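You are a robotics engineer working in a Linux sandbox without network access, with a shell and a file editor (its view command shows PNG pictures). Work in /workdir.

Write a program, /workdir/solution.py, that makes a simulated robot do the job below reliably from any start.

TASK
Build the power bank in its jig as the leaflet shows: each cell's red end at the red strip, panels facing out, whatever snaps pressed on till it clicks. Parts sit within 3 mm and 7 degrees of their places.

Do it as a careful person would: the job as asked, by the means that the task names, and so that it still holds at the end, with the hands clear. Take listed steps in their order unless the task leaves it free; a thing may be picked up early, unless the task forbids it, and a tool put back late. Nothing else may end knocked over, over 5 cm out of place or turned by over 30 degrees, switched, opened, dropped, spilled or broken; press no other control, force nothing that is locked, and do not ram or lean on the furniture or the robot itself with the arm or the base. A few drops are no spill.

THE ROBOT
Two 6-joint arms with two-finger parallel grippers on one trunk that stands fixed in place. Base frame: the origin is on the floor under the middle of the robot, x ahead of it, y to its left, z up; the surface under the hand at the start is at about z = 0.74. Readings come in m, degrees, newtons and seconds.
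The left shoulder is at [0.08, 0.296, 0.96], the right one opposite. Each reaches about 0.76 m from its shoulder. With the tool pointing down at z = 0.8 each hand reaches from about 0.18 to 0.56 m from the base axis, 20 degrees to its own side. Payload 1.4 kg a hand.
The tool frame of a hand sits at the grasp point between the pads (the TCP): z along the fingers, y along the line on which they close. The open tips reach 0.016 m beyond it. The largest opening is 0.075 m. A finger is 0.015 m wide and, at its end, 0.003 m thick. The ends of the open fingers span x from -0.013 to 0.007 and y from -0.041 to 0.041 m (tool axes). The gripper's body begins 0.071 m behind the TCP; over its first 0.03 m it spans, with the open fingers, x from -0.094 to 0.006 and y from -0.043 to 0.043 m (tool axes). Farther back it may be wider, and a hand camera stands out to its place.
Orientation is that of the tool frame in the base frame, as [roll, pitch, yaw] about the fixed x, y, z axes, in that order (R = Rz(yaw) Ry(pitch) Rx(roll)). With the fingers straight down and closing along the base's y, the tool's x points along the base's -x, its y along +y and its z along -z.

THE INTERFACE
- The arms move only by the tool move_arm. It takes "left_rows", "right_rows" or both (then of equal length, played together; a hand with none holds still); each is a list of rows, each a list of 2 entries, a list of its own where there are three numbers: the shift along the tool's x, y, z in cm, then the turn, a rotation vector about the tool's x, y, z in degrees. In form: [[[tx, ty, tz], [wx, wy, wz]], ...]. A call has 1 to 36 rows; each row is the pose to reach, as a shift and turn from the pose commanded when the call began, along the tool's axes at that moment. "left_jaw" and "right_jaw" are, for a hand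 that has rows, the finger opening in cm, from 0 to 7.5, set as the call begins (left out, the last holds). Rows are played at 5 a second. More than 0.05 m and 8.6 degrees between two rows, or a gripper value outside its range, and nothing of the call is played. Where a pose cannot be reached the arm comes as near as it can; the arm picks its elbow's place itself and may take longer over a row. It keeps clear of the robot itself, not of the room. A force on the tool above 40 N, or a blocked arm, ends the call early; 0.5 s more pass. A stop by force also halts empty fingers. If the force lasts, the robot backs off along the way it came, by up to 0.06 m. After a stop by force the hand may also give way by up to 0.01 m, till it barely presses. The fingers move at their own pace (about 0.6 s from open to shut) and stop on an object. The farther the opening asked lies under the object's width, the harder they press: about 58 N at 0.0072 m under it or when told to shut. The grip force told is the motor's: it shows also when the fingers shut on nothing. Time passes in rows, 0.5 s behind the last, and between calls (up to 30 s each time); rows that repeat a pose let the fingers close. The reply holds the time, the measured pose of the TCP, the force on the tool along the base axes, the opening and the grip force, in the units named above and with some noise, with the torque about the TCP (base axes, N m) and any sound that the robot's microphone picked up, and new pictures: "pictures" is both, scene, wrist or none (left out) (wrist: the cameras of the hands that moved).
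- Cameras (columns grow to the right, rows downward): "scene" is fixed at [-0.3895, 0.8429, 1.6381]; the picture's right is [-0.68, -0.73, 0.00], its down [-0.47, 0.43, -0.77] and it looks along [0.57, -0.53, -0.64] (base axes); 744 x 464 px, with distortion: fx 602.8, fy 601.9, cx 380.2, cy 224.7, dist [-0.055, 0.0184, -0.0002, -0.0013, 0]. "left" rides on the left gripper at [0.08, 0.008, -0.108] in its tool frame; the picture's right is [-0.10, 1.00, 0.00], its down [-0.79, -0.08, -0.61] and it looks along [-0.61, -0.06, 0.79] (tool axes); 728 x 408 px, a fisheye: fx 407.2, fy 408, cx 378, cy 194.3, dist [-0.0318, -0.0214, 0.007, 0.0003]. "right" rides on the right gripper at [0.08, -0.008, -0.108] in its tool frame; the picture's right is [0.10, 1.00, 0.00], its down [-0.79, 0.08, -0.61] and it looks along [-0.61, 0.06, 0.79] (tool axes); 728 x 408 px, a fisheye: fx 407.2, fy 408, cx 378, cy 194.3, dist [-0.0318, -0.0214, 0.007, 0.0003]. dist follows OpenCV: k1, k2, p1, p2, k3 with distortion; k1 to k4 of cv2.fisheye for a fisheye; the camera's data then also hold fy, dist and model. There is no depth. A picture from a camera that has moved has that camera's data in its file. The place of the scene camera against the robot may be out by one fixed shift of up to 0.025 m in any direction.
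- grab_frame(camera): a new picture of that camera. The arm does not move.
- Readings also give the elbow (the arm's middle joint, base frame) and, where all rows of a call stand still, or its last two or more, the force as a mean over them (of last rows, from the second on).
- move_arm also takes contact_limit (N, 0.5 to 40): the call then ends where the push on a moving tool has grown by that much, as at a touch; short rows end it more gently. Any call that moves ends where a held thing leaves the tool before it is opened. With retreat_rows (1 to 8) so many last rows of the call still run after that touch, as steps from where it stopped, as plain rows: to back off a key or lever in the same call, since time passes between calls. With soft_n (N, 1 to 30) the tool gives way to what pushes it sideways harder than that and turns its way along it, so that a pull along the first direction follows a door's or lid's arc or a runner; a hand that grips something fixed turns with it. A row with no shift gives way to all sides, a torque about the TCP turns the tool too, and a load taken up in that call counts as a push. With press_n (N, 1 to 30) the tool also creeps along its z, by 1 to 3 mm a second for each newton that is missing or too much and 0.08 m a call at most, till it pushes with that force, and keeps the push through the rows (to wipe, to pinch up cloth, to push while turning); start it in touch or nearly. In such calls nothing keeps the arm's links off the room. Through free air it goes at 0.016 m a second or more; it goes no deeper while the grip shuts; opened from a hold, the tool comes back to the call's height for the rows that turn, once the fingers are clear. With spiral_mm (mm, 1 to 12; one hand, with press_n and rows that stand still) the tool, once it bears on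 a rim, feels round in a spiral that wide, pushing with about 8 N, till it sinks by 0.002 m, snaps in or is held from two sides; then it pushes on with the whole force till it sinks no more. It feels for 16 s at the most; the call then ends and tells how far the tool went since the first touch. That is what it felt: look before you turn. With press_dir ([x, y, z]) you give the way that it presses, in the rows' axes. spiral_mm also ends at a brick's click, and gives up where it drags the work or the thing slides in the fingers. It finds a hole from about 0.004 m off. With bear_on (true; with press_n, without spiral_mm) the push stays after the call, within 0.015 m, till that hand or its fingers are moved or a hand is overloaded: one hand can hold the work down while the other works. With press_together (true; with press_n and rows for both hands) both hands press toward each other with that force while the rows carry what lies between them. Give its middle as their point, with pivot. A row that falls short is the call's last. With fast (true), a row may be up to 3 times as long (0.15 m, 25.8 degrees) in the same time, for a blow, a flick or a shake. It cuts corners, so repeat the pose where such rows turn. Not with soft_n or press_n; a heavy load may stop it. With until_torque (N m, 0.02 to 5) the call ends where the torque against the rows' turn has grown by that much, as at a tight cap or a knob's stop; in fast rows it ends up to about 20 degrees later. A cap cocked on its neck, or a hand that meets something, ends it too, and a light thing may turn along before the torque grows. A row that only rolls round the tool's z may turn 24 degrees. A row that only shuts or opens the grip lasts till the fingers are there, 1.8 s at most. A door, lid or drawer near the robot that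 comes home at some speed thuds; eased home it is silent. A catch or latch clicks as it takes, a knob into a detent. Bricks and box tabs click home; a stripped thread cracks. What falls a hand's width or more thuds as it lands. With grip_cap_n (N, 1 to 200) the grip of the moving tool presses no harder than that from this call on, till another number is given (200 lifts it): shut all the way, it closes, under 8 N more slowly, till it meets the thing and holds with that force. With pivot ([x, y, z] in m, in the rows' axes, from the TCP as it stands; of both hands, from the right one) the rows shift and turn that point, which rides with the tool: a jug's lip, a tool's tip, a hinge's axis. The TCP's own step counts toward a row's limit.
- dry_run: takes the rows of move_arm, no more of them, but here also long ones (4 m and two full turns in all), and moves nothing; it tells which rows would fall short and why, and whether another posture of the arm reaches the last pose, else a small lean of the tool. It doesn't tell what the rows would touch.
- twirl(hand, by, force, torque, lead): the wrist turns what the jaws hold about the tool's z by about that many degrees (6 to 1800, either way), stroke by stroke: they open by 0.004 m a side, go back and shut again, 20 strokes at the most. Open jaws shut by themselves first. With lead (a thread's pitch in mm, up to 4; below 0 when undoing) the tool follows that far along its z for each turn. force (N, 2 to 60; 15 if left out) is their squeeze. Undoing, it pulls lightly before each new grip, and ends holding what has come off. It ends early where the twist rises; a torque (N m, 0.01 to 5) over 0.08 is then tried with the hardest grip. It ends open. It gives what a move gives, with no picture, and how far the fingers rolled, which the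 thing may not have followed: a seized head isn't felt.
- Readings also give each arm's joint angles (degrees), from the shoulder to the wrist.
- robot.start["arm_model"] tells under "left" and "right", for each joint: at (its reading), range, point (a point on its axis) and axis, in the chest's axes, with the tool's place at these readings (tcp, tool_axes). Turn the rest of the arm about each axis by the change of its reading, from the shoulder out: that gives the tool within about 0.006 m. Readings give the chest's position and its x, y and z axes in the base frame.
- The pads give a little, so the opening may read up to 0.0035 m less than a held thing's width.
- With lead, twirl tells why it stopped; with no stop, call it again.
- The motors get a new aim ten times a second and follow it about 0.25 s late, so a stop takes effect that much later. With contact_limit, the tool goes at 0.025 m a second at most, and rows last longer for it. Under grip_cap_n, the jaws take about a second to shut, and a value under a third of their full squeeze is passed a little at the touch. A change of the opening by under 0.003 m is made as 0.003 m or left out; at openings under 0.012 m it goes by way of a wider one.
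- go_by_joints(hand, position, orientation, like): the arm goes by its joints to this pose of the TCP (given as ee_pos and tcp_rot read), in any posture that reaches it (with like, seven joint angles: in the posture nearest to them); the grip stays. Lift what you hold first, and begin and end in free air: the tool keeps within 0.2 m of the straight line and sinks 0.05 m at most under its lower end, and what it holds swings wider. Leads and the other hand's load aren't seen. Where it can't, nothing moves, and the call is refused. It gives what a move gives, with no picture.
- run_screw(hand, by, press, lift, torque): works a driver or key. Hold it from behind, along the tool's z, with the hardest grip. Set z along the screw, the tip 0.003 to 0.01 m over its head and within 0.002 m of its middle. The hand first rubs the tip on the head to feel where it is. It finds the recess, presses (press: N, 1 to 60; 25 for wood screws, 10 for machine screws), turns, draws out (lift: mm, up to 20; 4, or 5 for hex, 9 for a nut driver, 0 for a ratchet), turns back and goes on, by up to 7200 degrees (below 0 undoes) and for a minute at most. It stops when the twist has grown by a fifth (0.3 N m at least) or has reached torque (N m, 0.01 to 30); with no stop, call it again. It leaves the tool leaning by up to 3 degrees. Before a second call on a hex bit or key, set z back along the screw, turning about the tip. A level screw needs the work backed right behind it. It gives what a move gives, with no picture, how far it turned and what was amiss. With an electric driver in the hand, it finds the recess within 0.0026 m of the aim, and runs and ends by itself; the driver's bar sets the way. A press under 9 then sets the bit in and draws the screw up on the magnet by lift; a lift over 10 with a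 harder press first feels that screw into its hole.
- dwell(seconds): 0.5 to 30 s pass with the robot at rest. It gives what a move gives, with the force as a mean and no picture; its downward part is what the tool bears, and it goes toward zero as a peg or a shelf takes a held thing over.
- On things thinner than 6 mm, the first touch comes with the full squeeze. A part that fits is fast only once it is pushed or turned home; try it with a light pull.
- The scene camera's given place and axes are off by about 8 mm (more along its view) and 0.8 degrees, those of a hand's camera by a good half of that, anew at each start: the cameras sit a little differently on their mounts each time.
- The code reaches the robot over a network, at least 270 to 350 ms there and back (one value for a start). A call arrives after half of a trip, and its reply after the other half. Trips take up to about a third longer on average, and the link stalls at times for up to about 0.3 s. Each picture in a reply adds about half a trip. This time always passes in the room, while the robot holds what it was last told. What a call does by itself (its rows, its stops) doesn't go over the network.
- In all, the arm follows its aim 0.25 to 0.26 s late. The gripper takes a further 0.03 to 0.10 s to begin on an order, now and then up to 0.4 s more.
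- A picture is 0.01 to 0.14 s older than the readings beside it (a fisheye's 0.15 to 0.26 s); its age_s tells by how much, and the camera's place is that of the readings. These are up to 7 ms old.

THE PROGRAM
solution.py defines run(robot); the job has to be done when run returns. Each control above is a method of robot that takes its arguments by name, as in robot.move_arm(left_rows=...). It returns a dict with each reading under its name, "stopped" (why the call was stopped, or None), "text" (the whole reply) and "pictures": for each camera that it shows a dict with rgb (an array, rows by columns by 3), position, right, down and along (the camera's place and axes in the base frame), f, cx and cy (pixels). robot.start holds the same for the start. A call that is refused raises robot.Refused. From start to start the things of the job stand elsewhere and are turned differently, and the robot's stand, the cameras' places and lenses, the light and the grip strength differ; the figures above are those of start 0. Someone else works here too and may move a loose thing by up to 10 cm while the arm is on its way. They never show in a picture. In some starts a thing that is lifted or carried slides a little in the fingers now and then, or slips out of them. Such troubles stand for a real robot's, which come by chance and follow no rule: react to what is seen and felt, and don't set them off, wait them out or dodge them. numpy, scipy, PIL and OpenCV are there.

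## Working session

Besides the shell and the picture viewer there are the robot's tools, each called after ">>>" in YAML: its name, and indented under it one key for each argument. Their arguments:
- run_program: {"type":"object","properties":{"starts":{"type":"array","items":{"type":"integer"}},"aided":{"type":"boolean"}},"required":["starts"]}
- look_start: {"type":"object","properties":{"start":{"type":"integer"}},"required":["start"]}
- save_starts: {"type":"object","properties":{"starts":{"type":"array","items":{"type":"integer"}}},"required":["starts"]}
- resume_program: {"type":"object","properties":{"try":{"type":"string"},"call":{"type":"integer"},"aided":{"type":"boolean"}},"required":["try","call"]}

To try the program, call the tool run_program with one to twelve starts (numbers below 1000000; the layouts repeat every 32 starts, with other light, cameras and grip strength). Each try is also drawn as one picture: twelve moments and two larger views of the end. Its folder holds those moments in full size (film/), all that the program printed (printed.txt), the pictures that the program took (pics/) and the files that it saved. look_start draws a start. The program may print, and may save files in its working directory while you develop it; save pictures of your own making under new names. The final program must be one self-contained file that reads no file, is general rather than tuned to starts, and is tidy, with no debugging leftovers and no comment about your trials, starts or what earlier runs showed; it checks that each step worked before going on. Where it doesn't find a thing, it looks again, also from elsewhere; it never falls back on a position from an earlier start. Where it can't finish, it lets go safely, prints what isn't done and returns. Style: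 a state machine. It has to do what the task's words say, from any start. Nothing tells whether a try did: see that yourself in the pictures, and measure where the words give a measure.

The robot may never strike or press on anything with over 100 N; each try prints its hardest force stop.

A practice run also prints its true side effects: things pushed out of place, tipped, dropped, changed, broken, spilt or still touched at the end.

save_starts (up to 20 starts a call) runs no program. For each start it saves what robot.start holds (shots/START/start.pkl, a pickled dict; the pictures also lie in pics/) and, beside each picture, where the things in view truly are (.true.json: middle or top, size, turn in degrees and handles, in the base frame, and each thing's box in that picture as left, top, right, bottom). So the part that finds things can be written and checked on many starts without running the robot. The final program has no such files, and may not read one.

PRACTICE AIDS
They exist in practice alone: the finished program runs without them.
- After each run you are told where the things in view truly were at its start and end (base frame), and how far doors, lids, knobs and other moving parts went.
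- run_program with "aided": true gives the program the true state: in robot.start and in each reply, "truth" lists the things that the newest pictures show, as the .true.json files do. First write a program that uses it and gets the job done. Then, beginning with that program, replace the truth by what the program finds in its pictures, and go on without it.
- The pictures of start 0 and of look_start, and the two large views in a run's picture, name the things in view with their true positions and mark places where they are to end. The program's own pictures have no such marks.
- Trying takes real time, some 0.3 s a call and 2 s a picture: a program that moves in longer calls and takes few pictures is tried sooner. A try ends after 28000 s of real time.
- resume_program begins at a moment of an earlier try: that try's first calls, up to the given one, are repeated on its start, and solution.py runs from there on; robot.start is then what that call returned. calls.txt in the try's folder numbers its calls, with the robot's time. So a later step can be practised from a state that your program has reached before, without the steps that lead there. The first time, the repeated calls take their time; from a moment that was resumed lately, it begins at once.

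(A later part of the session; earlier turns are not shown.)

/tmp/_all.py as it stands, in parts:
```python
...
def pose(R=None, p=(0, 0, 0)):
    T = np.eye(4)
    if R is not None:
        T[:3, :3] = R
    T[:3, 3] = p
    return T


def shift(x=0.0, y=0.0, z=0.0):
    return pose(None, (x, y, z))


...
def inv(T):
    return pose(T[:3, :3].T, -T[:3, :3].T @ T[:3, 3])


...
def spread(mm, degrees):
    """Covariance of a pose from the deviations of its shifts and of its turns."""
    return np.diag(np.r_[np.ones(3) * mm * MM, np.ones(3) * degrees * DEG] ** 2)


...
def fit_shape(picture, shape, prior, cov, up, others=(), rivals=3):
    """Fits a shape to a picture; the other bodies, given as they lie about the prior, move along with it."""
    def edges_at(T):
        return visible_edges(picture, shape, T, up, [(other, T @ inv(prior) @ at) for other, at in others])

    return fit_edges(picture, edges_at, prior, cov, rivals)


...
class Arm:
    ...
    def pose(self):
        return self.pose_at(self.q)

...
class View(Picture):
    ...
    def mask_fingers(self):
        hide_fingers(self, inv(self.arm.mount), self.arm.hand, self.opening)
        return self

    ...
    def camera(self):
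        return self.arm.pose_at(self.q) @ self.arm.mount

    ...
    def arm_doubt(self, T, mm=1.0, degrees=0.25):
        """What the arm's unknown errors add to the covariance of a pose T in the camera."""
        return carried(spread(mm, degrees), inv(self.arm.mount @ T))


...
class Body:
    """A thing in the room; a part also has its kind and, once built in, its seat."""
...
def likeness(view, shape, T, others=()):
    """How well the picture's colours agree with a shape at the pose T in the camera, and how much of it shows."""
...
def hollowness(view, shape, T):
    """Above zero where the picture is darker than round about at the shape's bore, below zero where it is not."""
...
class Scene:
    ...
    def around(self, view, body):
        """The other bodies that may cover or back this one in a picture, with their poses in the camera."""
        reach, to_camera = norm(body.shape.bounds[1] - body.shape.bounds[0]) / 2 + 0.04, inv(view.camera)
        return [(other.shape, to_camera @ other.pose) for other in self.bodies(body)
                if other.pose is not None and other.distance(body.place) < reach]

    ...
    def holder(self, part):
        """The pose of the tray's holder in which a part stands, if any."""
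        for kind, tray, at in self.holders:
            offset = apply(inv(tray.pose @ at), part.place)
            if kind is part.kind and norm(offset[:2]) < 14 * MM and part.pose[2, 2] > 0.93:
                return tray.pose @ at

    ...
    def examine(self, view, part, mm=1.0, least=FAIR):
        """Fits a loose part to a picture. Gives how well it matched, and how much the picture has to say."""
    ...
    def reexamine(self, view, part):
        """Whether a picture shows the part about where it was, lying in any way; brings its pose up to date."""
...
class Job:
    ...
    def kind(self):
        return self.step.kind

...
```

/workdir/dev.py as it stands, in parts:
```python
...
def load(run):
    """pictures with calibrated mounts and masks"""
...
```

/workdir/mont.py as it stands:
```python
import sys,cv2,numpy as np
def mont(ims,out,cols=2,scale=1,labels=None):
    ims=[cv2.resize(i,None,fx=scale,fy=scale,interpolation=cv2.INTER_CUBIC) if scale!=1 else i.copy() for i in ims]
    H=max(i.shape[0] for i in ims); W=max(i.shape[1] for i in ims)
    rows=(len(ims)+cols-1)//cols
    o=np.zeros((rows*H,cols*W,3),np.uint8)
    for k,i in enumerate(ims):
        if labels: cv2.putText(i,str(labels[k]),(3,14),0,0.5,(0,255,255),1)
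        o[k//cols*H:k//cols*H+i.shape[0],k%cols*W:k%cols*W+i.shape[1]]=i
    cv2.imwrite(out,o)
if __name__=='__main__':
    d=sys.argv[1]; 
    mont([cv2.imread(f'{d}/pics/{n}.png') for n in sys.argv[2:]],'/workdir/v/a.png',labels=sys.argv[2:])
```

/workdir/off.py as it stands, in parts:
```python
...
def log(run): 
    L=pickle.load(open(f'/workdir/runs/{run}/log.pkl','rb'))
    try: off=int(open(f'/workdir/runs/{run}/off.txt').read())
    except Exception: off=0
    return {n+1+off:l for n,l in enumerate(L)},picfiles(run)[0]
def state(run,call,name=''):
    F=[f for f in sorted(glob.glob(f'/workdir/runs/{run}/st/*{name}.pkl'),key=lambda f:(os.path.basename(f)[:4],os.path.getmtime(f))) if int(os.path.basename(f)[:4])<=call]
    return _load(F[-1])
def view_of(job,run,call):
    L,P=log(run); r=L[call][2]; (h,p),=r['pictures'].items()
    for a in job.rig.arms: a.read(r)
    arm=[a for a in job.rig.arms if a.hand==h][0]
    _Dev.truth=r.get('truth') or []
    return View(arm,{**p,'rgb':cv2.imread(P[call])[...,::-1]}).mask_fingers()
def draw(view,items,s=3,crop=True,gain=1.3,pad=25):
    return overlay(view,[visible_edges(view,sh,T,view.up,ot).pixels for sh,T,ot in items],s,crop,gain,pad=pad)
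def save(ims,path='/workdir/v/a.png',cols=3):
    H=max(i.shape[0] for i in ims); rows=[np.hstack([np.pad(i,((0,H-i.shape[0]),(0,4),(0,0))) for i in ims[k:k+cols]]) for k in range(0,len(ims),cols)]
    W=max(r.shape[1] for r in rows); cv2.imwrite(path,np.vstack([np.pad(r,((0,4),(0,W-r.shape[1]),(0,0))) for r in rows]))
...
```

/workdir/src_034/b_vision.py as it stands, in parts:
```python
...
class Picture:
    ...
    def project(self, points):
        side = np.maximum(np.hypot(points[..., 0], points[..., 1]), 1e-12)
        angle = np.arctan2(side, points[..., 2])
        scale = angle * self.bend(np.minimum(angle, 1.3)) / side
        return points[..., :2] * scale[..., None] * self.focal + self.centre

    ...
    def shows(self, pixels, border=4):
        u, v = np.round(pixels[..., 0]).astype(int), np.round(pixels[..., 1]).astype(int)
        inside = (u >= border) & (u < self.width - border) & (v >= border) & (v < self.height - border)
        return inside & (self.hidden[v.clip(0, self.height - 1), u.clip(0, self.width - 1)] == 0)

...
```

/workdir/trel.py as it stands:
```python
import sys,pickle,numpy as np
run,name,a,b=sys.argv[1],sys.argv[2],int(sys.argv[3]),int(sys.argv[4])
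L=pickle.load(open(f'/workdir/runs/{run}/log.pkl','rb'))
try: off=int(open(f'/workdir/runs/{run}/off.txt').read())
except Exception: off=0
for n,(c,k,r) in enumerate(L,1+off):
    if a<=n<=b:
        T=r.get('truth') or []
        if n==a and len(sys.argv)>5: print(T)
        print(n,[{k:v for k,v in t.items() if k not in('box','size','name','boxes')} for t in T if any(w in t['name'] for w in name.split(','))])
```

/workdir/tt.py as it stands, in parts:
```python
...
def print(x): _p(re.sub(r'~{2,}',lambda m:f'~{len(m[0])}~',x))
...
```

```bash
cd /workdir; cat > t1.py <<'E'
from off import *
run='034_start86'
job=state(run,24,'plan'); sc=job.scene
for p in sc.parts:
    if 'strip' in p.kind.name: print(p.kind.name,V(p.place*1000) if 0 else (p.place*1000).round(1),sc.holder(p) is not None)
for k,t,at in sc.holders: print(k.name,((t.pose@at)[:3,3]*1000).round(1))
ims=[]
red=[p for p in sc.parts if p.kind.name=='red strip'][0]
L,P=log(run)
for c in sorted(P):
    if c>26: break
    v=view_of(job,run,c)
    if c<=24: v.hidden[:]=0; v.mask_fingers()
    H=sc.holders[0][1].pose@sc.holders[0][2]
    T=inv(v.camera)@red.pose
    if not v.shows(v.project(T[:3,3])): continue
    b1=Body(red.shape,red.pose,red.kind,spread(2,1.5)); b2=Body(red.shape,H,red.kind,spread(2,1.5))
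    sc.parts.remove(red)
    print(c,np.round(sc.examine(v,b1,2.5),2),np.round(sc.examine(v,b2,2.5),2),(b1.place*1000).round(1),(b2.place*1000).round(1))
    sc.parts.append(red)
    ims.append(draw(v,[(red.shape,T,[])],s=2,pad=50))
save(ims)
E
python3 t1.py; cat src/b_vision.py
```

```text
red strip [598.3 274.1 756.6] False
black strip [551.3 294.6 757. ] True
red strip [598.2 295.4 757. ]
black strip [552.2 294.1 757. ]
bar [ 443.5 -413.2  758.3]
bar [ 488.7 -429.4  758.3]
port panel [ 396.5 -322.   760.5]
circuit board [ 374.6 -383.2  760.7]
lamp panel [ 413.3 -274.9  760.5]
8 [0.59 0.16] [0.62 0.18] [598.6 272.2 756.9] [598.2 294.4 756.7]
10 [0.53 0.33] [0.68 0.31] [597.8 273.9 757.2] [597.2 296.1 757.1]
12 [0.53 0.18] [0.63 0.15] [599.2 274.3 756.1] [598.6 296.1 756. ]
19 [0. 0.] [0. 0.] [598.3 274.1 756.6] [598.2 295.4 757. ]
21 [0.37 0.12] [0.43 0.1 ] [598.3 274.1 756.6] [600.6 295.5 755.6]
23 [0. 0.] [0. 0.] [598.3 274.1 756.6] [598.2 295.4 757. ]
26 [0.49 0.42] [0. 0.] [600.6 274.4 758.5] [598.2 295.4 757. ]


# ---------------------------------------------------------------- pictures and model fitting

OPPONENT = np.array([[0.33, 0.45, 0.22], [0.9, -0.9, 0.0], [0.35, 0.35, -0.7]], np.float32)
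BACKDROP = np.array([175, 115, 70.0])


class Picture:
    """One fisheye picture of a hand's camera."""

    def __init__(self, data):
        self.rgb = np.ascontiguousarray(data["rgb"])
        self.focal = np.array([data["f"], data["fy"]])
        self.centre = np.array([data["cx"], data["cy"]])
        self.dist = data["dist"]
        self.height, self.width = self.rgb.shape[:2]
        self.tones = self.rgb.astype(np.float32) @ OPPONENT.T
        self.hidden = np.zeros((self.height, self.width), np.uint8)

    def bend(self, angle):
        a2, k = angle * angle, self.dist
        return 1 + a2 * (k[0] + a2 * (k[1] + a2 * (k[2] + a2 * k[3])))

    def project(self, points):
        side = np.maximum(np.hypot(points[..., 0], points[..., 1]), 1e-12)
        angle = np.arctan2(side, points[..., 2])
        scale = angle * self.bend(np.minimum(angle, 1.3)) / side
        return points[..., :2] * scale[..., None] * self.focal + self.centre

    def rays(self, pixels):
        xy = (pixels - self.centre) / self.focal
        radius = np.maximum(np.hypot(xy[..., 0], xy[..., 1]), 1e-12)
        angle = radius
        for _ in range(6):
            angle = radius / self.bend(np.minimum(angle, 1.3))
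        return np.concatenate([xy * (np.sin(angle) / radius)[..., None], np.cos(angle)[..., None]], -1)

    def shows(self, pixels, border=4):
        u, v = np.round(pixels[..., 0]).astype(int), np.round(pixels[..., 1]).astype(int)
        inside = (u >= border) & (u < self.width - border) & (v >= border) & (v < self.height - border)
        return inside & (self.hidden[v.clip(0, self.height - 1), u.clip(0, self.width - 1)] == 0)

    def sample(self, image, pixels):
        pixels = pixels.astype(np.float32)
        return cv2.remap(image, pixels[..., 0], pixels[..., 1], cv2.INTER_LINEAR, borderMode=cv2.BORDER_REPLICATE)


class Shape:
    """A rigid thing made of coloured boxes (x0, x1, y0, y1, z0, z1, colour) and
    cylinders (axis, centre, radius, half length, colour), in millimetres."""

    def __init__(self, boxes=(), cylinders=(), step=2.0):
        self.recipe = list(boxes), list(cylinders)
        limits = np.array([b[:6] for b in boxes], float).reshape(-1, 3, 2) * MM
        self.low, self.high = limits.min(2), limits.max(2)
        self.colours = np.array([b[6] for b in boxes], float).reshape(-1, 3)
        self.cylinders = [(a, np.array(c) * MM, r * MM, h * MM, np.array(col, float)) for a, c, r, h, col in cylinders]
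        self.step = step * MM
        points, tangents = [], []
        for low, high in zip(self.low, self.high):
            for a in range(3):
                along = self.stations(low[a], high[a])
                b, c = (a + 1) % 3, (a + 2) % 3
                for vb in {low[b], high[b]} if high[b] - low[b] > 0.1 * MM else {high[b]}:
                    for vc in {low[c], high[c]} if high[c] - low[c] > 0.1 * MM else {high[c]}:
                        p = np.zeros((len(along), 3))
                        p[:, a], p[:, b], p[:, c] = along, vb, vc
                        points.append(p)
                        tangents.append(np.tile(np.eye(3)[a], (len(along), 1)))
        for a, centre, radius, half, _ in self.cylinders:
            u, v, w = np.roll(np.eye(3), -a - 1, 0)
            phi = np.linspace(0, 2 * np.pi, max(12, int(2 * np.pi * radius / self.step)), endpoint=False)[:, None]
            for end in (-half, half) if half > 0.1 * MM else (half,):
                points.append(centre + end * w + radius * (np.cos(phi) * u + np.sin(phi) * v))
                tangents.append(np.cos(phi) * v - np.sin(phi) * u)
        self.points, self.tangents = np.vstack(points), np.vstack(tangents)
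        self.bounds = np.array([self.points.min(0), self.points.max(0)])
        self.corners = np.array(np.meshgrid(*self.bounds.T)).reshape(3, -1).T

    def joined(self, other, place=0 * X):
        """This shape together with another one at that place."""
        offset, (boxes, cylinders) = place / MM, other.recipe
        return Shape(self.recipe[0] + [(*box[:6] + np.repeat(offset, 2), box[6]) for box in boxes],
                     self.recipe[1] + [(a, centre + offset, *rest) for a, centre, *rest in cylinders])

    def stations(self, start, end):
        if end - start < 1.8 * MM:
            return np.zeros(0)
        count = max(1, int(round((end - start) / self.step)))
        return start + (np.arange(count) + 0.5) * (end - start) / count

    def edges(self, eye):
        """Points and tangents of all edges, with the outlines of the cylinders as seen from the eye."""
        points, tangents = [self.points], [self.tangents]
        for a, centre, radius, half, _ in self.cylinders:
            w = np.eye(3)[a]
            out = (eye - centre) * (1 - w)
            along = self.stations(-half, half)[:, None]
            if norm(out) > radius:
                c = radius / norm(out)
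                for side in (-1, 1):
                    rim = c * unit(out) + side * np.sqrt(1 - c * c) * np.cross(w, unit(out))
                    points.append(centre + radius * rim + along * w)
                    tangents.append(np.tile(w, (len(along), 1)))
        return np.vstack(points), np.vstack(tangents)

    def distance(self, points):
        """A lower bound on each point's distance from the shape; negative inside it."""
        gap = np.full(points.shape[:-1], np.inf)
        for low, high in zip(self.low, self.high):
            gap = np.minimum(gap, np.maximum(low - points, points - high).max(-1))
        for a, centre, radius, half, _ in self.cylinders:
            offset = points - centre
            gap = np.minimum(gap, np.maximum(np.linalg.norm(np.delete(offset, a, -1), axis=-1) - radius,
                                             np.abs(offset[..., a]) - half))
        return gap

    def cast(self, eye, rays):
        """Distance, colour and surface normal where each ray first meets the shape."""
        count = len(rays)
        depth, colour, normal = np.full(count, np.inf), np.zeros((count, 3)), np.zeros((count, 3))
        slope = 1 / np.where(np.abs(rays) < 1e-9, 1e-9, rays)
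        t0, t1 = (self.bounds[0] - MM - eye) * slope, (self.bounds[1] + MM - eye) * slope
        near = np.flatnonzero(np.minimum(t0, t1).max(1) <= np.maximum(t0, t1).min(1))
        if len(self.low) and len(near):
            s = slope[near].astype(np.float32)
            lo, hi = (self.low - eye).astype(np.float32), (self.high - eye).astype(np.float32)
            enter, leave = np.float32(0), np.float32(np.inf)
            for a in range(3):
                t0, t1 = s[:, a, None] * lo[:, a], s[:, a, None] * hi[:, a]
                enter, leave = np.maximum(enter, np.minimum(t0, t1)), np.minimum(leave, np.maximum(t0, t1))
            enter[(enter > leave) | (enter <= 0)] = np.inf
            box = enter.argmin(1)
            depth[near], colour[near] = enter[np.arange(len(near)), box], self.colours[box]
            face = np.minimum(s * lo[box], s * hi[box]).argmax(1)
            normal[near, face] = -np.sign(rays[near, face])
        for a, centre, radius, half, paint in self.cylinders if len(near) else ():
            w = np.eye(3)[a]
            o, d = (eye - centre) * (1 - w), rays[near] * (1 - w)
            qa, qb = np.maximum((d * d).sum(1), 1e-12), d @ o
            disc = qb * qb - qa * (o @ o - radius * radius)
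            root = np.sqrt(np.maximum(disc, 0))
            side_in, side_out = (-qb - root) / qa, (-qb + root) / qa
            t0, t1 = (centre[a] - half - eye[a]) * slope[near, a], (centre[a] + half - eye[a]) * slope[near, a]
            t = np.maximum(side_in, np.minimum(t0, t1))
            hit = (disc > 0) & (t <= np.minimum(side_out, np.maximum(t0, t1))) & (t > 0) & (t < depth[near])
            facing = np.where((t > side_in)[:, None], -np.sign(slope[near, a, None]) * w, (o + t[:, None] * d) / radius)
            depth[near[hit]], colour[near[hit]], normal[near[hit]] = t[hit], paint, facing[hit]
        return depth, colour, normal


def render(bodies, rays, up):
    """Distance, expected colour and body number along rays; bodies are (shape, pose in the camera)."""
    depth, colour, owner = np.full(len(rays), np.inf), np.tile(BACKDROP, (len(rays), 1)), np.full(len(rays), -1)
    for number, (shape, T) in enumerate(bodies):
        t, paint, normal = shape.cast(inv(T)[:3, 3], rays @ T[:3, :3])
        hit = t < depth
        light = 0.6 + 0.4 * np.maximum(normal[hit] @ (up @ T[:3, :3]), -0.3)
        depth[hit], colour[hit], owner[hit] = t[hit], paint[hit] * light[:, None], number
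    return depth, colour, owner


class Edges:
    """Model edges in a picture: where they should be, and how they move with the model's pose."""

    def __init__(self, picture, T, points, tangents):
        seen = apply(T, points)
        self.points, self.seen, self.pixels = points, seen, picture.project(seen)
        step = 1e-5
        grad = np.stack([picture.project(seen + step * T[:3, a]) - self.pixels for a in range(3)], -1) / step
        self.along = unit(np.einsum("nij,nj->ni", grad, tangents))
        self.across = self.along[:, ::-1] * [-1, 1]
        gain = np.einsum("ni,nij->nj", self.across, grad)
        self.jacobian = np.hstack([gain, np.cross(points, gain)])
        self.contrast = np.zeros((len(points), 3))

    def keep(self, chosen):
        for name, value in vars(self).items():
            setattr(self, name, value[chosen])
        return self

    def search(self, picture, reach):
        """Offsets (pixels) and merits of the three best colour steps across each edge."""
        offsets = np.arange(-reach - 2, reach + 2.1, 0.5)
        line = self.pixels[:, None] + offsets[:, None] * self.across[:, None]
        profile = sum(picture.sample(picture.tones, line + s * self.along[:, None]) for s in (-1.4, 0, 1.4)) / 3
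        slope = (profile[:, 3:-1] - profile[:, 1:-3]) / 2 + (profile[:, 4:] - profile[:, :-4]) / 4
        response = np.einsum("nkc,nc->nk", slope, unit(self.contrast))
        before, here, after = response[:, :-2], response[:, 1:-1], response[:, 2:]
        agreement = here / np.maximum(np.linalg.norm(slope[:, 1:-1], axis=2), 1e-6)
        faint = 2.0 + 0.07 * np.linalg.norm(self.contrast, axis=1)[:, None]
        merit = here * here / (here * here + faint * faint) * agreement * agreement
        merit *= (here > before) & (here >= after) & (here > 1.5) & picture.shows(line[:, 3:-3], 2)
        best = np.argsort(-merit, 1)[:, :3]
        fine = 0.25 * (after - before) / np.maximum(2 * here - before - after, 1e-6)
        return np.take_along_axis(offsets[3:-3] + fine.clip(-0.5, 0.5), best, 1), np.take_along_axis(merit, best, 1)


def visible_edges(picture, shape, T, up, others=(), limit=900):
    """The edges of a shape at the pose T (in the camera) that the picture should show."""
    points, tangents = shape.edges(inv(T)[:3, 3])
    seen = apply(T, points)
    chosen = picture.shows(picture.project(seen)) & (np.abs((unit(seen) * (tangents @ T[:3, :3].T)).sum(1)) < 0.95)
    points, tangents, seen = points[chosen], tangents[chosen], seen[chosen]
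    bodies = [(shape, T)] + list(others)
    clear = render(bodies, unit(seen), up)[0] > np.linalg.norm(seen, axis=1) - 0.4 * MM
    edges = Edges(picture, T, points[clear], tangents[clear])
    sides = [render(bodies, picture.rays(edges.pixels + s * edges.across), up) for s in (-1.6, -0.3, 0.3, 1.6)]
    edges.contrast = (sides[2][1] - sides[1][1]) @ OPPONENT.T
    wide = (sides[3][1] - sides[0][1]) @ OPPONENT.T
    strength = np.linalg.norm(edges.contrast, axis=1)
    lone = np.linalg.norm(wide - edges.contrast, axis=1) < 0.6 * strength
    own = (sides[1][2] == 0) | (sides[2][2] == 0)
    good = np.flatnonzero((strength > 14) & lone & own)
    return edges.keep(good[np.linspace(0, len(good) - 1, min(limit, len(good))).astype(int)])


def align(jacobian, offsets, merits, information, pull, start, widths):
    """The small motion that best lays the edges on the steps found, held by a Gaussian prior."""
    motion = start
    for width in widths:
        miss = offsets - (jacobian @ motion)[:, None]
        likeness = merits * np.exp(-0.5 * (miss / width) ** 2)
        share = likeness / (likeness.sum(1, keepdims=True) + 0.08)
        noise = max(1.0, 1.5 * width) ** 2
        hessian = information + (jacobian.T * (share.sum(1) / noise)) @ jacobian
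        motion = np.linalg.solve(hessian, information @ pull + jacobian.T @ (share * offsets).sum(1) / noise)
    miss = offsets - (jacobian @ motion)[:, None]
    match = (merits * np.exp(-0.5 * (miss / 0.9) ** 2)).max(1)
    return motion, hessian, match


class Fit:
    """A fitted pose in the camera, its covariance in its own frame, and how well the picture bears it out."""

    def __init__(self, T, cov, score=0.0, count=0, cost=0.0):
        self.T, self.cov, self.score, self.count, self.cost = T, cov, score, count, cost

    @property
    def merit(self):
        return self.score * self.count / (self.count + 12) - 0.004 * self.cost


def fit_edges(picture, edges_at, prior, cov, rivals=3):
    """Finds the pose near the prior at which the edges given by edges_at(pose) match the picture."""
    information = np.linalg.inv(cov)
    edges = edges_at(prior)
    if len(edges.points) < 8:
        return Fit(prior, cov)
    blur = np.sqrt(np.einsum("ni,ij,nj->n", edges.jacobian, cov, edges.jacobian))
    reach = int(np.clip(3 * np.percentile(blur, 80) + 3, 5, 45))
    offsets, merits = edges.search(picture, reach)
    few = np.linspace(0, len(offsets) - 1, min(len(offsets), 200)).astype(int)
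    width = max(1.5, reach / 10)
    grid = np.arange(-reach - 1, reach + 2)
    table = (merits[few, :, None] * np.exp(-0.5 * ((offsets[few, :, None] - grid) / width) ** 2)).max(1)
    draws = np.random.default_rng(0).normal(size=(3000, 6)) * np.linspace(0, 1.5, 3000)[:, None] ** 0.3
    motions = draws @ np.linalg.cholesky(cov).T
    moved = motions @ edges.jacobian[few].T
    votes = table[np.arange(len(few)), np.round(moved + reach + 1).astype(int).clip(0, len(grid) - 1)].mean(1)
    votes -= 0.002 * (draws * draws).sum(1)
    trials = []
    for _ in range(8):
        top = votes.argmax()
        motion, _, match = align(edges.jacobian[few], offsets[few], merits[few], information, np.zeros(6),
                                 motions[top], (1.5 * width, width, width, 1.3, 1.0))
        trials.append((match.mean() - 0.002 * motion @ information @ motion, motion))
        votes[np.abs(moved - moved[top]).mean(1) < 1.2 * width] = -np.inf
    fits, tried = [], []
    trials.sort(key=lambda trial: -trial[0])
    for vote, motion in trials:
        fresh = all(np.abs(edges.jacobian @ (motion - other)).mean() > 1.2 for other in tried)
        if fresh and len(tried) < rivals and vote > trials[0][0] - 0.12:
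            tried.append(motion)
            fits.append(refine_edges(picture, edges_at, prior, cov, prior @ from_twist(motion)))
    return max(fits, key=lambda f: f.merit)


def refine_edges(picture, edges_at, prior, cov, T):
    information = np.linalg.inv(cov)
    fit = Fit(prior, cov)
    for reach, widths in ((6, (2.5, 1.8, 1.3, 1.0)), (4, (1.3, 1.0, 0.8, 0.8)), (4, (1.0, 0.8, 0.8))):
        edges = edges_at(T)
        if len(edges.points) < 8:
            return Fit(prior, cov)
        offsets, merits = edges.search(picture, reach)
        motion, hessian, match = align(edges.jacobian, offsets, merits, information, to_twist(inv(T) @ prior),
                                       np.zeros(6), widths)
        T = T @ from_twist(motion)
        away = to_twist(inv(prior) @ T)
        weight = np.minimum(np.linalg.norm(edges.contrast, axis=1), 70)
        fit = Fit(T, np.linalg.inv(hessian), match @ weight / weight.sum(), len(match), away @ information @ away)
        if reach == 4 and np.abs(edges.jacobian @ motion).mean() < 0.25:
            break
    return fit


def fit_shape(picture, shape, prior, cov, up, others=(), rivals=3):
    """Fits a shape to a picture; the other bodies, given as they lie about the prior, move along with it."""
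    def edges_at(T):
        return visible_edges(picture, shape, T, up, [(other, T @ inv(prior) @ at) for other, at in others])

    return fit_edges(picture, edges_at, prior, cov, rivals)


def support(picture, shape, T, up, others):
    """How well a picture bears out a shape at just that pose."""
    edges = visible_edges(picture, shape, T, up, others)
    if not len(edges.points):
        return 0.0
    offsets, merits = edges.search(picture, 4)
    return (merits * np.exp(-0.5 * (offsets / 1.2) ** 2)).max(1).sum() / (len(offsets) + 20)


def along_ray(T, mm):
    """Covariance of a pose T in the camera that is in doubt only in its distance."""
    ray = np.r_[unit(T[:3, 3]) @ T[:3, :3], np.zeros(3)]
    return np.outer(ray, ray) * (mm * MM) ** 2
```

View /workdir/v/a.png

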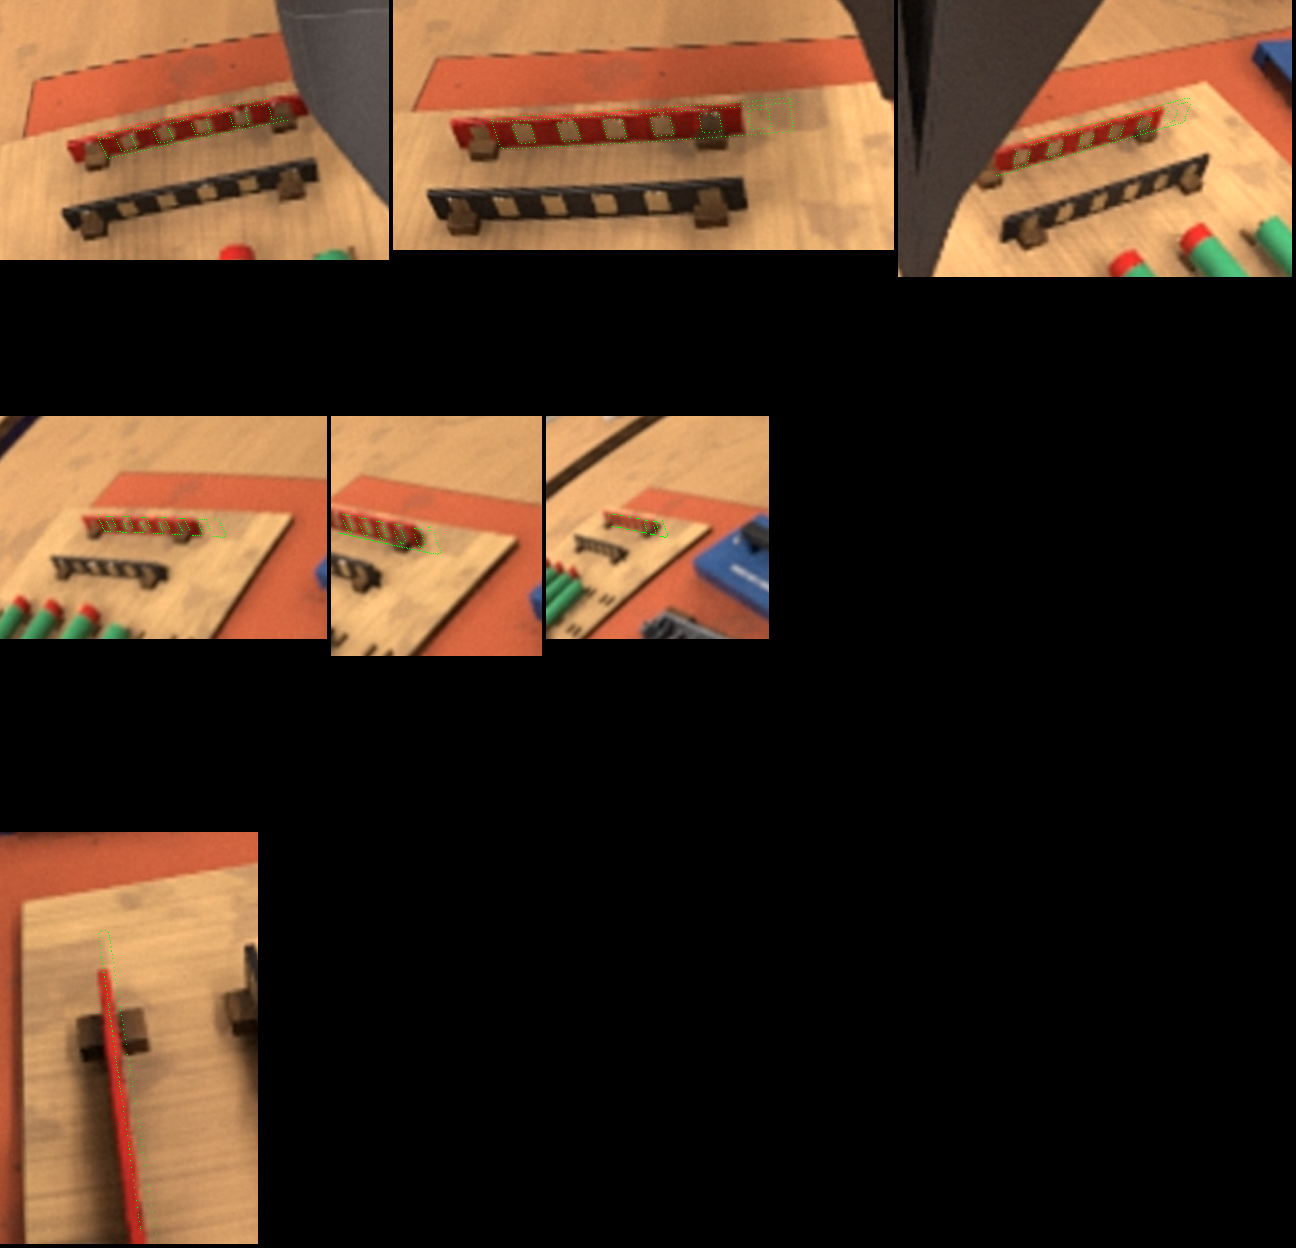

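```bash
cd /workdir; grep -n "" runs/034_start65/trace.txt | sed -n 28,50p | cut -c1-220; python3 - <<'E'
import pickle,numpy as np
L=pickle.load(open('/workdir/runs/034_start65/log.pkl','rb'))
for n in range(60,69):
    c,k,r=L[n-1]; print(n,len(k.get('left_rows',[])),k.get('left_jaw'),r['t'],r['left_ee_pos'],r['left_width'],r['left_gripper_force'],r['stopped'],r.get('heard'),[(t['centre'],t['yaw'],t['tilt']) for t in r.get('truth',[]) if 'black' in t['name']])
E
grep -l "left the tool" runs/*/trace.txt | wc -l; for f in $(grep -l "left the tool" runs/0[12]*/trace.txt runs/03*/trace.txt); do grep -E "PLAN|!! .*left the tool" $f | grep -B1 "left the tool" | grep -v "^--" | cut -c1-60 | paste - - | sed "s|^|$(echo $f | cut -d/ -f2) |"; done
```

```text
28:[47]   rubbed True
29:[49]   grip 14.5 -> 14.6 F 0.0
30:[52]     fit housing 0.65 n900 d 0.2 0.2 0.1 0.4 -0.0 0.1
31:[52]   in_seat 0.63 0.54 d 0.8 -0.2 1.9 0.3 -1.2 -0.0 true 506 107 758 y90 t0 (est 504.9 106.1 759.8)
32:[52] END check red_strip done t=125
33:[52] PLAN black_strip left c0.5 final r0 p0 at 0 0 17 open 17.3 t=125 0s
34:[54]     fit tray 0.65 n594 d 0.3 0.9 0.8 0.4 -0.2 -0.1
35:[54]   reexamine 0.55 0.48 d -0.5 -1.6 2.5 -0.4 0.1 -0.2 
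36:[54] inspect black_strip left c0.5 final r0 p0 at 0 0 17 open 17.3 true 533 400 757 y-90 t0 (est 532.4 398.9 757.0) 1s
37:[57]   settle 0.4 0.7 0.1 bias -0.8 0.1 -3.3
38:[62]   settle -0.3 0.3 0.7 bias 0.5 0.6 -0.8
39:[63]   grip 0.0 -> 2.5 F 58.3
40:[65]     fit part 0.78 n45 d 0.1 -0.0 -0.2 -0.1 -0.4 -0.1
41:[65]    gauge d 0.1 -0.0 -0.1 -0.0 -0.2 -0.0 true 531 399 798 y-90 t1 (est 530.4 397.3 798.2)
42:[66]    !! stopped in row 29 (left hand): the held thing left the tool; the commanded pose is now the measured one
43:[66] ** HALTED stopped in row 29 (left hand): the held thing left the tool; the commanded pose is now the measured one
44:[67] ** recover -> search setbacks 2.0 
45:[71]     fit housing 0.50 n900 d -0.8 0.3 0.6 0.1 -0.2 0.2
46:[73]     fit housing 0.39 n900 d 1.1 -0.0 1.3 0.3 -0.2 -0.3
47:[75]     fit housing 0.53 n900 d 0.3 0.3 0.7 0.1 -0.3 -0.1
48:[75]     fit tray 0.74 n900 d 0.3 -0.0 1.4 0.1 -0.2 -0.0
49:[77]     fit housing 0.59 n900 d 0.8 -0.7 -0.5 0.0 -0.1 -0.1
50:[79]     fit housing 0.54 n900 d 0.3 -0.5 0.1 0.0 -0.1 -0.0
60 1 None 139.8 [0.5297, 0.397, 0.7714] 0.0174 0.1 None None [([0.533, 0.4, 0.757], -90.0, 0)]
61 1 None 140.8 [0.5304, 0.3981, 0.7728] 0.0174 0.0 None None [([0.533, 0.4, 0.757], -90.0, 0)]
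62 1 None 141.9 [0.5306, 0.397, 0.7729] 0.0174 0.0 None None [([0.533, 0.4, 0.757], -90.0, 0)]
63 1 0 143.2 [0.5304, 0.397, 0.7741] 0.0025 58.3 None None [([0.533, 0.4, 0.758], -90.0, 0)]
64 8 None 145.6 [0.5283, 0.3947, 0.8149] 0.0025 57.4 None None [([0.531, 0.399, 0.797], -90.0, 1)]
65 1 None 146.6 [0.5285, 0.3952, 0.8144] 0.0025 58.6 None None [([0.531, 0.399, 0.798], -90.0, 1)]
66 29 None 153.4 [0.4419, 0.1048, 0.8048] 0.0 40.7 stopped in row 29 (left hand): the held thing left the tool; the commanded pose is now the measured one None [([0.437, 0.107, 0.758], 90.0, 0)]
67 4 None 155.1 [0.4416, 0.1051, 0.8052] 0.0 40.4 None None [([0.437, 0.107, 0.758], 90.0, 0)]
68 2 None 156.4 [0.44, 0.1059, 0.8101] 0.0 40.2 None None [([0.437, 0.107, 0.758], 90.0, 0)]
12
021_start11 [187] PLAN cell left c0.9 final r-1 p-1 at 0 0 12 open 32.0 	[200]    !! stopped in row 6 (left hand): the held thing lef
021_start14 [162] PLAN cell left c3.9 DETOUR r-1 p8 at 0 -7 12 open 32.0	[169]    !! stopped in row 10 (left hand): the held thing le
021_start19 [98] PLAN cell left c0.7 final r0 p0 at 0 0 12 open 32.0 t=2	[107]    !! stopped in row 7 (left hand): the held thing lef
021_start4 [190] PLAN cell left c2.2 final r0 p17 at 0 -4 13 open 32.0 	[196]    !! stopped in row 4 (left hand): the held thing lef
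021_start4 [233] PLAN cell left c4.4 final r0 p32 at 0 -6 13 open 32.0 	[240]    !! stopped in row 4 (left hand): the held thing lef
021_start4 [244] PLAN cell left c0.8 final r0 p1 at 0 -1 13 open 32.0 t	[251]    !! stopped in row 3 (left hand): the held thing lef
021_start5 [92] PLAN cell left c1.7 final r-1 p0 at 0 0 12 open 32.0 t=	[100]    !! stopped in row 9 (left hand): the held thing lef
029_start11 [180] PLAN cell left c1.2 final r-11 p-3 at 0 -1 13 open 32.	[189]    !! stopped in row 8 (left hand): the held thing lef
029_start11 [241] PLAN cell right c2.0 final r-4 p23 at 0 -10 13 open 32	[252]    !! stopped in row 9 (right hand): the held thing le
029_start31 [106] PLAN cell left c1.2 final r0 p12 at 0 3 13 open 32.0 t	[114]    !! stopped in row 8 (left hand): the held thing lef
029_start8 [106] PLAN cell left c0.7 final r0 p-1 at 0 0 12 open 32.0 t	[115]    !! stopped in row 1 (left hand): the held thing lef
029_start8 [120] PLAN cell left c0.7 final r0 p-1 at 0 0 12 open 32.0 t	[128]    !! stopped in row 7 (left hand): the held thing lef
033_start2 [85] PLAN cell left c1.0 final r0 p12 at 0 -3 13 open 32.0 t	[95]    !! stopped in row 8 (left hand): the held thing left
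033_start22 [224] PLAN cell right c0.8 final r6 p24 at 0 -1 13 open 32.0	[234]    !! stopped in row 1 (right hand): the held thing le
033_start6 [256] PLAN cell left c1.4 final r0 p20 at 0 -4 13 open 32.0 	[270]    !! stopped in row 7 (left hand): the held thing lef
034_start65 [52] PLAN black_strip left c0.5 final r0 p0 at 0 0 17 open 1	[66]    !! stopped in row 29 (left hand): the held thing lef
```

```bash
cd /workdir; awk -F'[][]' '$2>=493 && $2<=545' runs/034_start66/trace.txt | cut -c1-200; python3 trel.py 034_start66 button 508 528 | cut -c1-150;  python3 show.py s=1.0 cols=3 crop=150,650,60,408 034_start66:497,506,508,512,522,530,533,536,541
```

```text
[493]   grip 25.5 -> 25.5 F 0.0
[494] END release lid done t=987
[494] PLAN button right c3.7 final r4 p28 at 6 0 13 open 28.7 t=987 1s
[497]   reexamine 0.58 1.00 d -0.0 1.4 -1.9 -5.1 -7.6 0.0 
[497]   reexamine 0.59 1.00 d 0.2 1.3 -2.0 -5.2 -8.3 -0.0 
[497]   reexamine 0.60 1.00 d 0.3 -0.1 -0.3 -10.5 2.7 -0.1 
[497]   reexamine 0.61 1.00 d -0.0 -0.0 -0.1 14.8 1.8 -0.0 
[497]   reexamine 0.59 1.00 d -0.0 0.0 -0.1 34.5 1.9 0.0 
[497]   reexamine 0.63 1.00 d 0.1 0.1 -0.1 -5.1 -1.3 0.0 
[497] inspect button right c2.8 final r-1 p32 at 7 -0 14 open 28.7 true 655 -328 747 y75 t90 (est 652.4 -329.7 746.4) 2s
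[500]   settle -0.7 0.6 0.0 bias -1.7 0.1 -4.3
[505]   settle -0.4 0.8 0.2 bias -2.0 -1.6 -2.9
[506]   grip 0.0 -> 13.8 F 57.5
[508]     fit part 0.25 n27 d 0.5 -0.1 1.5 -0.0 1.6 0.0
[508]    gauge d 0.5 -0.1 1.5 -0.0 1.6 0.0 true 651 -326 786 y63 t92 (est 651.1 -328.7 785.1)
[510]     fit part 0.27 n28 d 1.3 -0.0 1.5 -0.0 2.5 0.0
[510]     fit part 0.54 n27 d 1.9 -0.1 1.7 -0.1 12.8 0.0
[510]    gauge d 0.0 0.0 -0.0 0.0 -0.0 -0.0 
[510]     fit housing 0.56 n262 d 1.5 0.1 -1.6 -0.2 -0.5 -0.1
[510]   measure True -1.2 0.2 27.0 -0.0 0.7 -0.1 true 472 116 811 y144 t95 (est 471.5 118.7 808.2)
[513]   settle 0.8 0.5 2.4 bias -0.2 0.2 -3.6
[514]     fit part 0.26 n29 d 0.1 -0.0 0.2 -0.0 0.8 0.0
[514]     fit part 0.27 n28 d -0.7 -0.1 -0.1 -0.0 5.6 0.0
[514]    gauge d -0.2 0.0 -0.7 0.0 -0.4 -0.0 
[514]     fit housing 0.43 n273 d 0.8 0.7 -1.1 0.5 -0.4 -0.1
[514]   measure True 1.1 0.0 8.0 -0.4 -0.7 -0.1 true 470 114 793 y144 t95 (est 469.7 117.5 789.8)
[515]   hop 4.5 0.0 -> 4.4 -2.1 1.6 -0.2 ends 1.6 1.6 F [6.9, 6.6, -0.4]
[516]   rub 4.4 -2.1 0.0 0.0 -> 5.1 -2.9 0.2 -0.1 ends 0.2 0.2 F [1.6, 1.8, 1.7]
[516]   rubbed True
[518]   grip 22.5 -> 22.5 F 0.0
[519] END release button open t=1037
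[521]     fit housing 0.64 n197 d 0.8 -0.0 -1.4 -0.2 -0.3 -0.0
[523]   settle 0.1 0.2 0.7 bias -0.5 0.1 -3.1
[527]    !! stopped in row 8 (right hand): the arm was blocked (hand on something outside); the commanded pose is now the measured one
[527] ** HALTED stopped in row 8 (right hand): the arm was blocked (hand on something outside); the commanded pose is now the measured one
[527]   press False right p30
[528] ** tap -> check setbacks 1.0 true 455 98 783 y108 t0 (est 470.1 118.7 783.1)
[532]     fit housing 0.57 n248 d 1.3 -0.1 -0.6 -0.1 -0.3 -0.0
[532]   in_seat 0.00 0.99 d 0.0 0.0 0.0 0.0 0.0 0.0 true 455 98 783 y108 t0 (est 470.2 117.9 782.2)
[535]     fit housing 0.46 n847 d 2.2 2.3 -2.3 0.2 -0.2 0.1
[535]     fit tray 0.65 n900 d 1.3 -0.9 0.4 -0.3 -0.1 -0.1
[535]     fit housing 0.46 n847 d 2.2 2.2 -2.3 0.2 -0.2 0.1
[535]   in_seat 0.00 0.93 d 0.0 0.0 0.0 0.0 0.0 0.0 true 455 98 783 y108 t0 (est 472.1 116.7 780.5)
[537]     fit housing 0.47 n748 d 1.7 1.7 -1.7 0.1 -0.1 0.1
[537]     fit tray 0.68 n900 d 1.3 -0.6 0.8 -0.2 0.2 -0.0
[537]     fit housing 0.47 n748 d 1.6 1.7 -1.7 0.1 -0.1 0.1
[537]   in_seat 0.00 0.96 d 0.0 0.0 0.0 0.0 0.0 0.0 true 455 98 783 y108 t0 (est 471.6 117.2 781.3)
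[537] ** check -> plan setbacks 2.0 true 455 98 783 y108 t0 (est 471.6 117.2 781.3)
[537] PLAN button left c1.4 final r0 p0 at 1 0 16 open 28.7 t=1077 3s
[539]     fit housing 0.39 n682 d 0.4 1.5 -1.3 -0.0 0.2 0.5
[539]     fit tray 0.64 n389 d -0.1 -2.5 2.0 -0.8 0.2 0.1
[541]     fit housing 0.50 n839 d 1.9 2.1 -2.1 0.3 -0.3 -0.1
[541]     fit tray 0.67 n900 d 1.4 -0.5 0.9 -0.1 0.1 -0.1
[541] ** inspect -> search setbacks 3.0 
[543]     fit housing 0.45 n787 d 1.8 1.7 -1.8 0.3 -0.2 0.0
[543]     fit tray 0.68 n900 d 1.2 -0.8 0.9 -0.1 0.1 -0.1
[545]     fit housing 0.44 n600 d 1.6 3.2 -1.7 0.1 -0.4 -0.4
[545]     fit tray 0.65 n900 d 0.7 -0.3 1.1 0.1 -0.0 -0.1
508 [{'centre': [0.651, -0.326, 0.786], 'yaw': 63.0, 'tilt': 92, 'foot_top_z': [0.777, 0.796]}]
509 [{'centre': [0.472, 0.116, 0.811], 'yaw': 144.0, 'tilt': 95, 'foot_top_z': [0.801, 0.821]}]
510 [{'centre': [0.472, 0.116, 0.811], 'yaw': 144.0, 'tilt': 95, 'foot_top_z': [0.801, 0.82]}]
511 [{'centre': [0.471, 0.115, 0.799], 'yaw': 144.0, 'tilt': 95, 'foot_top_z': [0.789, 0.809]}]
512 [{'centre': [0.471, 0.116, 0.798], 'yaw': 144.0, 'tilt': 95, 'foot_top_z': [0.788, 0.808]}]
513 [{'centre': [0.47, 0.114, 0.793], 'yaw': 144.0, 'tilt': 95, 'foot_top_z': [0.783, 0.802]}]
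514 [{'centre': [0.47, 0.114, 0.793], 'yaw': 144.0, 'tilt': 95, 'foot_top_z': [0.783, 0.802]}]
515 [{'centre': [0.468, 0.111, 0.785], 'yaw': 144.0, 'tilt': 95, 'foot_top_z': [0.775, 0.795]}]
516 [{'centre': [0.467, 0.111, 0.785], 'yaw': 144.0, 'tilt': 95, 'foot_top_z': [0.775, 0.795]}]
517 [{'centre': [0.467, 0.111, 0.786], 'yaw': 144.0, 'tilt': 95, 'foot_top_z': [0.776, 0.796]}]
518 [{'centre': [0.466, 0.111, 0.785], 'yaw': 142.0, 'tilt': 90, 'foot_top_z': [0.775, 0.795]}]
519 [{'centre': [0.466, 0.111, 0.785], 'yaw': 142.0, 'tilt': 90, 'foot_top_z': [0.775, 0.795]}]
520 [{'centre': [0.466, 0.111, 0.785], 'yaw': 142.0, 'tilt': 90, 'foot_top_z': [0.775, 0.795]}]
521 [{'centre': [0.466, 0.111, 0.785], 'yaw': 142.0, 'tilt': 90, 'foot_top_z': [0.775, 0.795]}]
522 [{'centre': [0.466, 0.111, 0.785], 'yaw': 142.0, 'tilt': 90, 'foot_top_z': [0.775, 0.795]}]
523 [{'centre': [0.466, 0.111, 0.785], 'yaw': 142.0, 'tilt': 90, 'foot_top_z': [0.775, 0.795]}]
524 [{'centre': [0.466, 0.111, 0.785], 'yaw': 142.0, 'tilt': 90, 'foot_top_z': [0.775, 0.795]}]
525 [{'centre': [0.455, 0.098, 0.783], 'yaw': 108.0, 'tilt': 0, 'foot_top_z': [0.778, 0.789]}]
526 [{'centre': [0.456, 0.098, 0.783], 'yaw': 108.0, 'tilt': 0, 'foot_top_z': [0.778, 0.789]}]
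527 [{'centre': [0.455, 0.098, 0.783], 'yaw': 108.0, 'tilt': 0, 'foot_top_z': [0.778, 0.789]}]
528 [{'centre': [0.455, 0.098, 0.783], 'yaw': 108.0, 'tilt': 0, 'foot_top_z': [0.778, 0.789]}]
```

View /workdir/v/a.png

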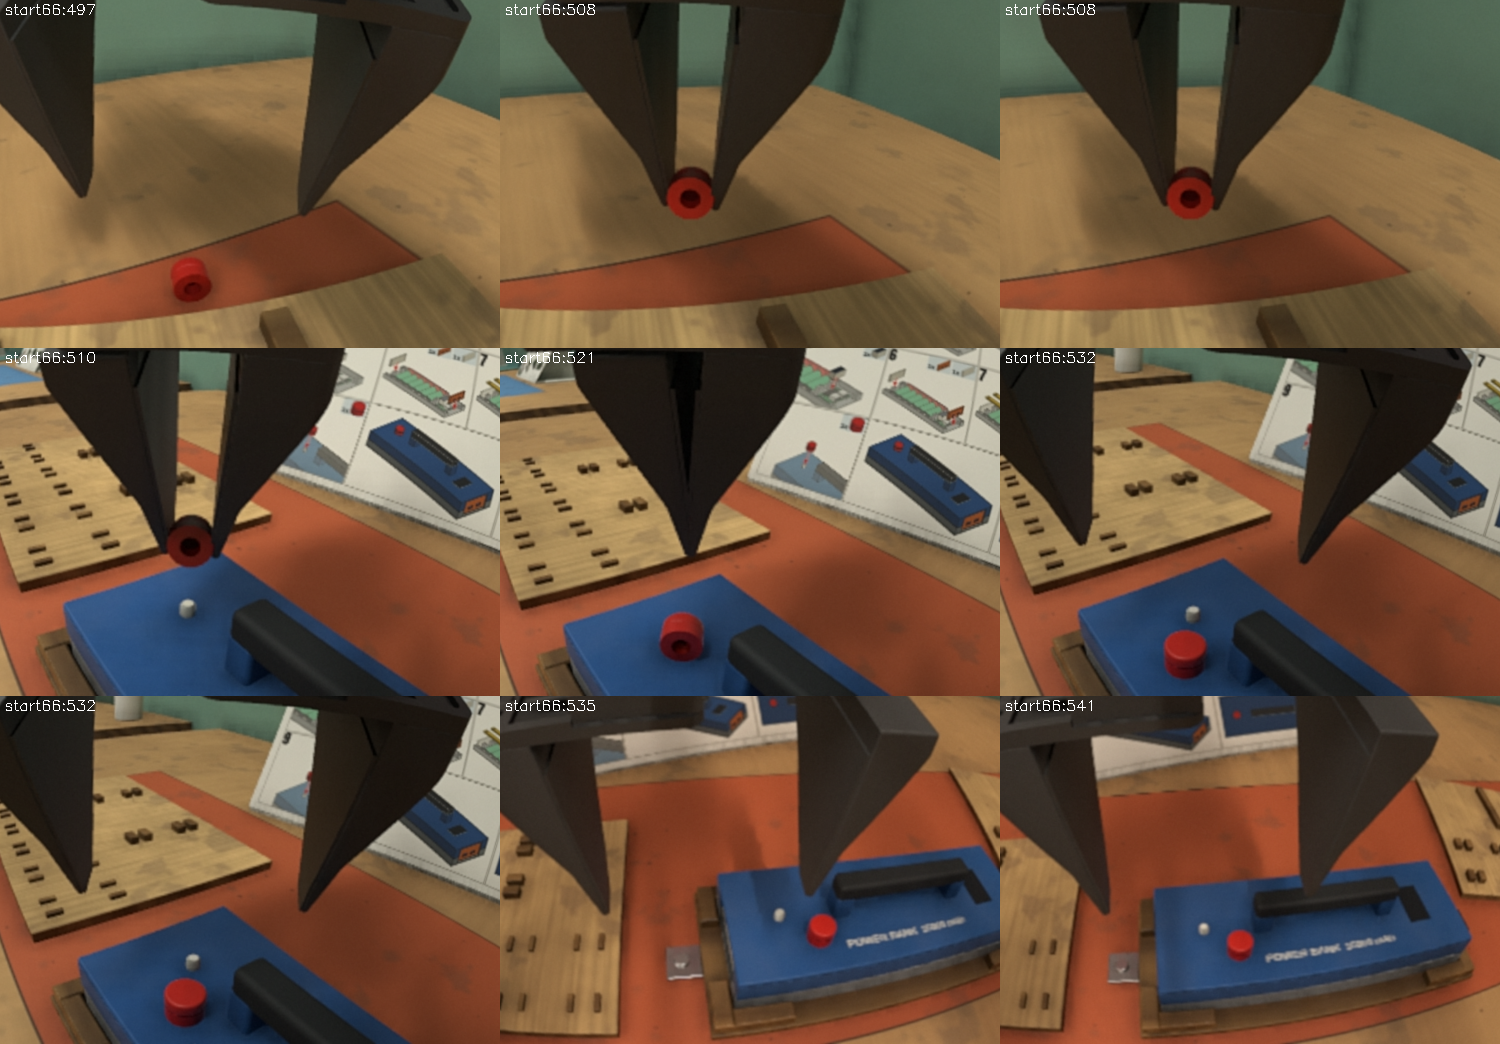

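```bash
cd /workdir; cat > t1.py <<'E'
from off import *
run='034_start66'
job=state(run,494,'inspect'); sc=job.scene
b=job.part; print(b.pose.round(3))
v=view_of(job,run,497)
ims=[]
def ex(part,mm=1):
    prior,others=inv(v.camera)@part.pose,sc.around(v,part)
    fit=fit_shape(v,part.shape,prior,part.cov+v.arm_doubt(prior,mm,.3*mm),v.up,others)
    T=v.camera@fit.T
    print('merit %.2f score %.2f n%d like %.2f hol %.2f up %.2f'%(fit.merit,fit.score,fit.count,likeness(v,part.shape,fit.T,others)[0],hollowness(v,part.shape,fit.T),T[2,2]),(T[:3,3]*1000).round(1),T[:3,2].round(2))
    ims.append(draw(v,[(part.shape,fit.T,[])],s=5,pad=12,gain=1.6))
ex(b,2); sc.parts.remove(b)
for g in b.kind.guises: ex(Body(b.shape,shift(*b.place)@g,b.kind,spread(3,10)))
sc.parts.append(b)
print(sc.reexamine(v,b),b.pose.round(2))
save(ims,cols=6)
E
python3 t1.py
```

```text
[[ 0.976 -0.086  0.202  0.654]
 [ 0.065  0.992  0.107 -0.331]
 [-0.21  -0.091  0.973  0.748]
 [ 0.     0.     0.     1.   ]]
merit 0.34 score 0.41 n82 like 0.99 hol 0.00 up 0.98 [ 653.2 -330.1  745.6] [0.06 0.18 0.98]
merit 0.36 score 0.42 n80 like 0.99 hol 0.00 up 0.98 [ 653.4 -330.2  745.4] [0.04 0.18 0.98]
merit 0.46 score 0.52 n102 like 1.00 hol 0.03 up -0.03 [ 653.1 -330.1  745.7] [ 0.97 -0.26 -0.03]
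merit 0.42 score 0.52 n102 like 1.00 hol 0.03 up -0.03 [ 653.1 -330.1  745.7] [ 0.97 -0.25 -0.03]
merit 0.17 score 0.21 n102 like 0.91 hol -0.20 up -0.11 [ 652.3 -331.   747. ] [ 0.93  0.34 -0.11]
merit 0.20 score 0.25 n94 like 1.00 hol -0.19 up -0.26 [ 650.6 -329.2  748. ] [ 0.5   0.82 -0.26]
merit 0.23 score 0.27 n77 like 0.99 hol 0.00 up 0.04 [ 650.7 -329.   747.5] [0.02 1.   0.04]
merit 0.23 score 0.27 n77 like 0.99 hol 0.00 up 0.04 [ 651.  -329.1  747.2] [0.   1.   0.04]
merit 0.21 score 0.27 n84 like 0.92 hol 0.00 up -0.14 [ 651.3 -328.8  747.6] [-0.78  0.62 -0.14]
merit 0.46 score 0.55 n85 like 1.00 hol 0.00 up 0.02 [ 653.3 -330.2  745.5] [-0.96  0.26  0.02]
merit 0.48 score 0.55 n85 like 1.00 hol 0.00 up 0.02 [ 653.3 -330.2  745.5] [-0.97  0.26  0.02]
True [[ 0.99 -0.1   0.06  0.65]
 [ 0.08  0.98  0.18 -0.33]
 [-0.08 -0.18  0.98  0.75]
 [ 0.    0.    0.    1.  ]]
```

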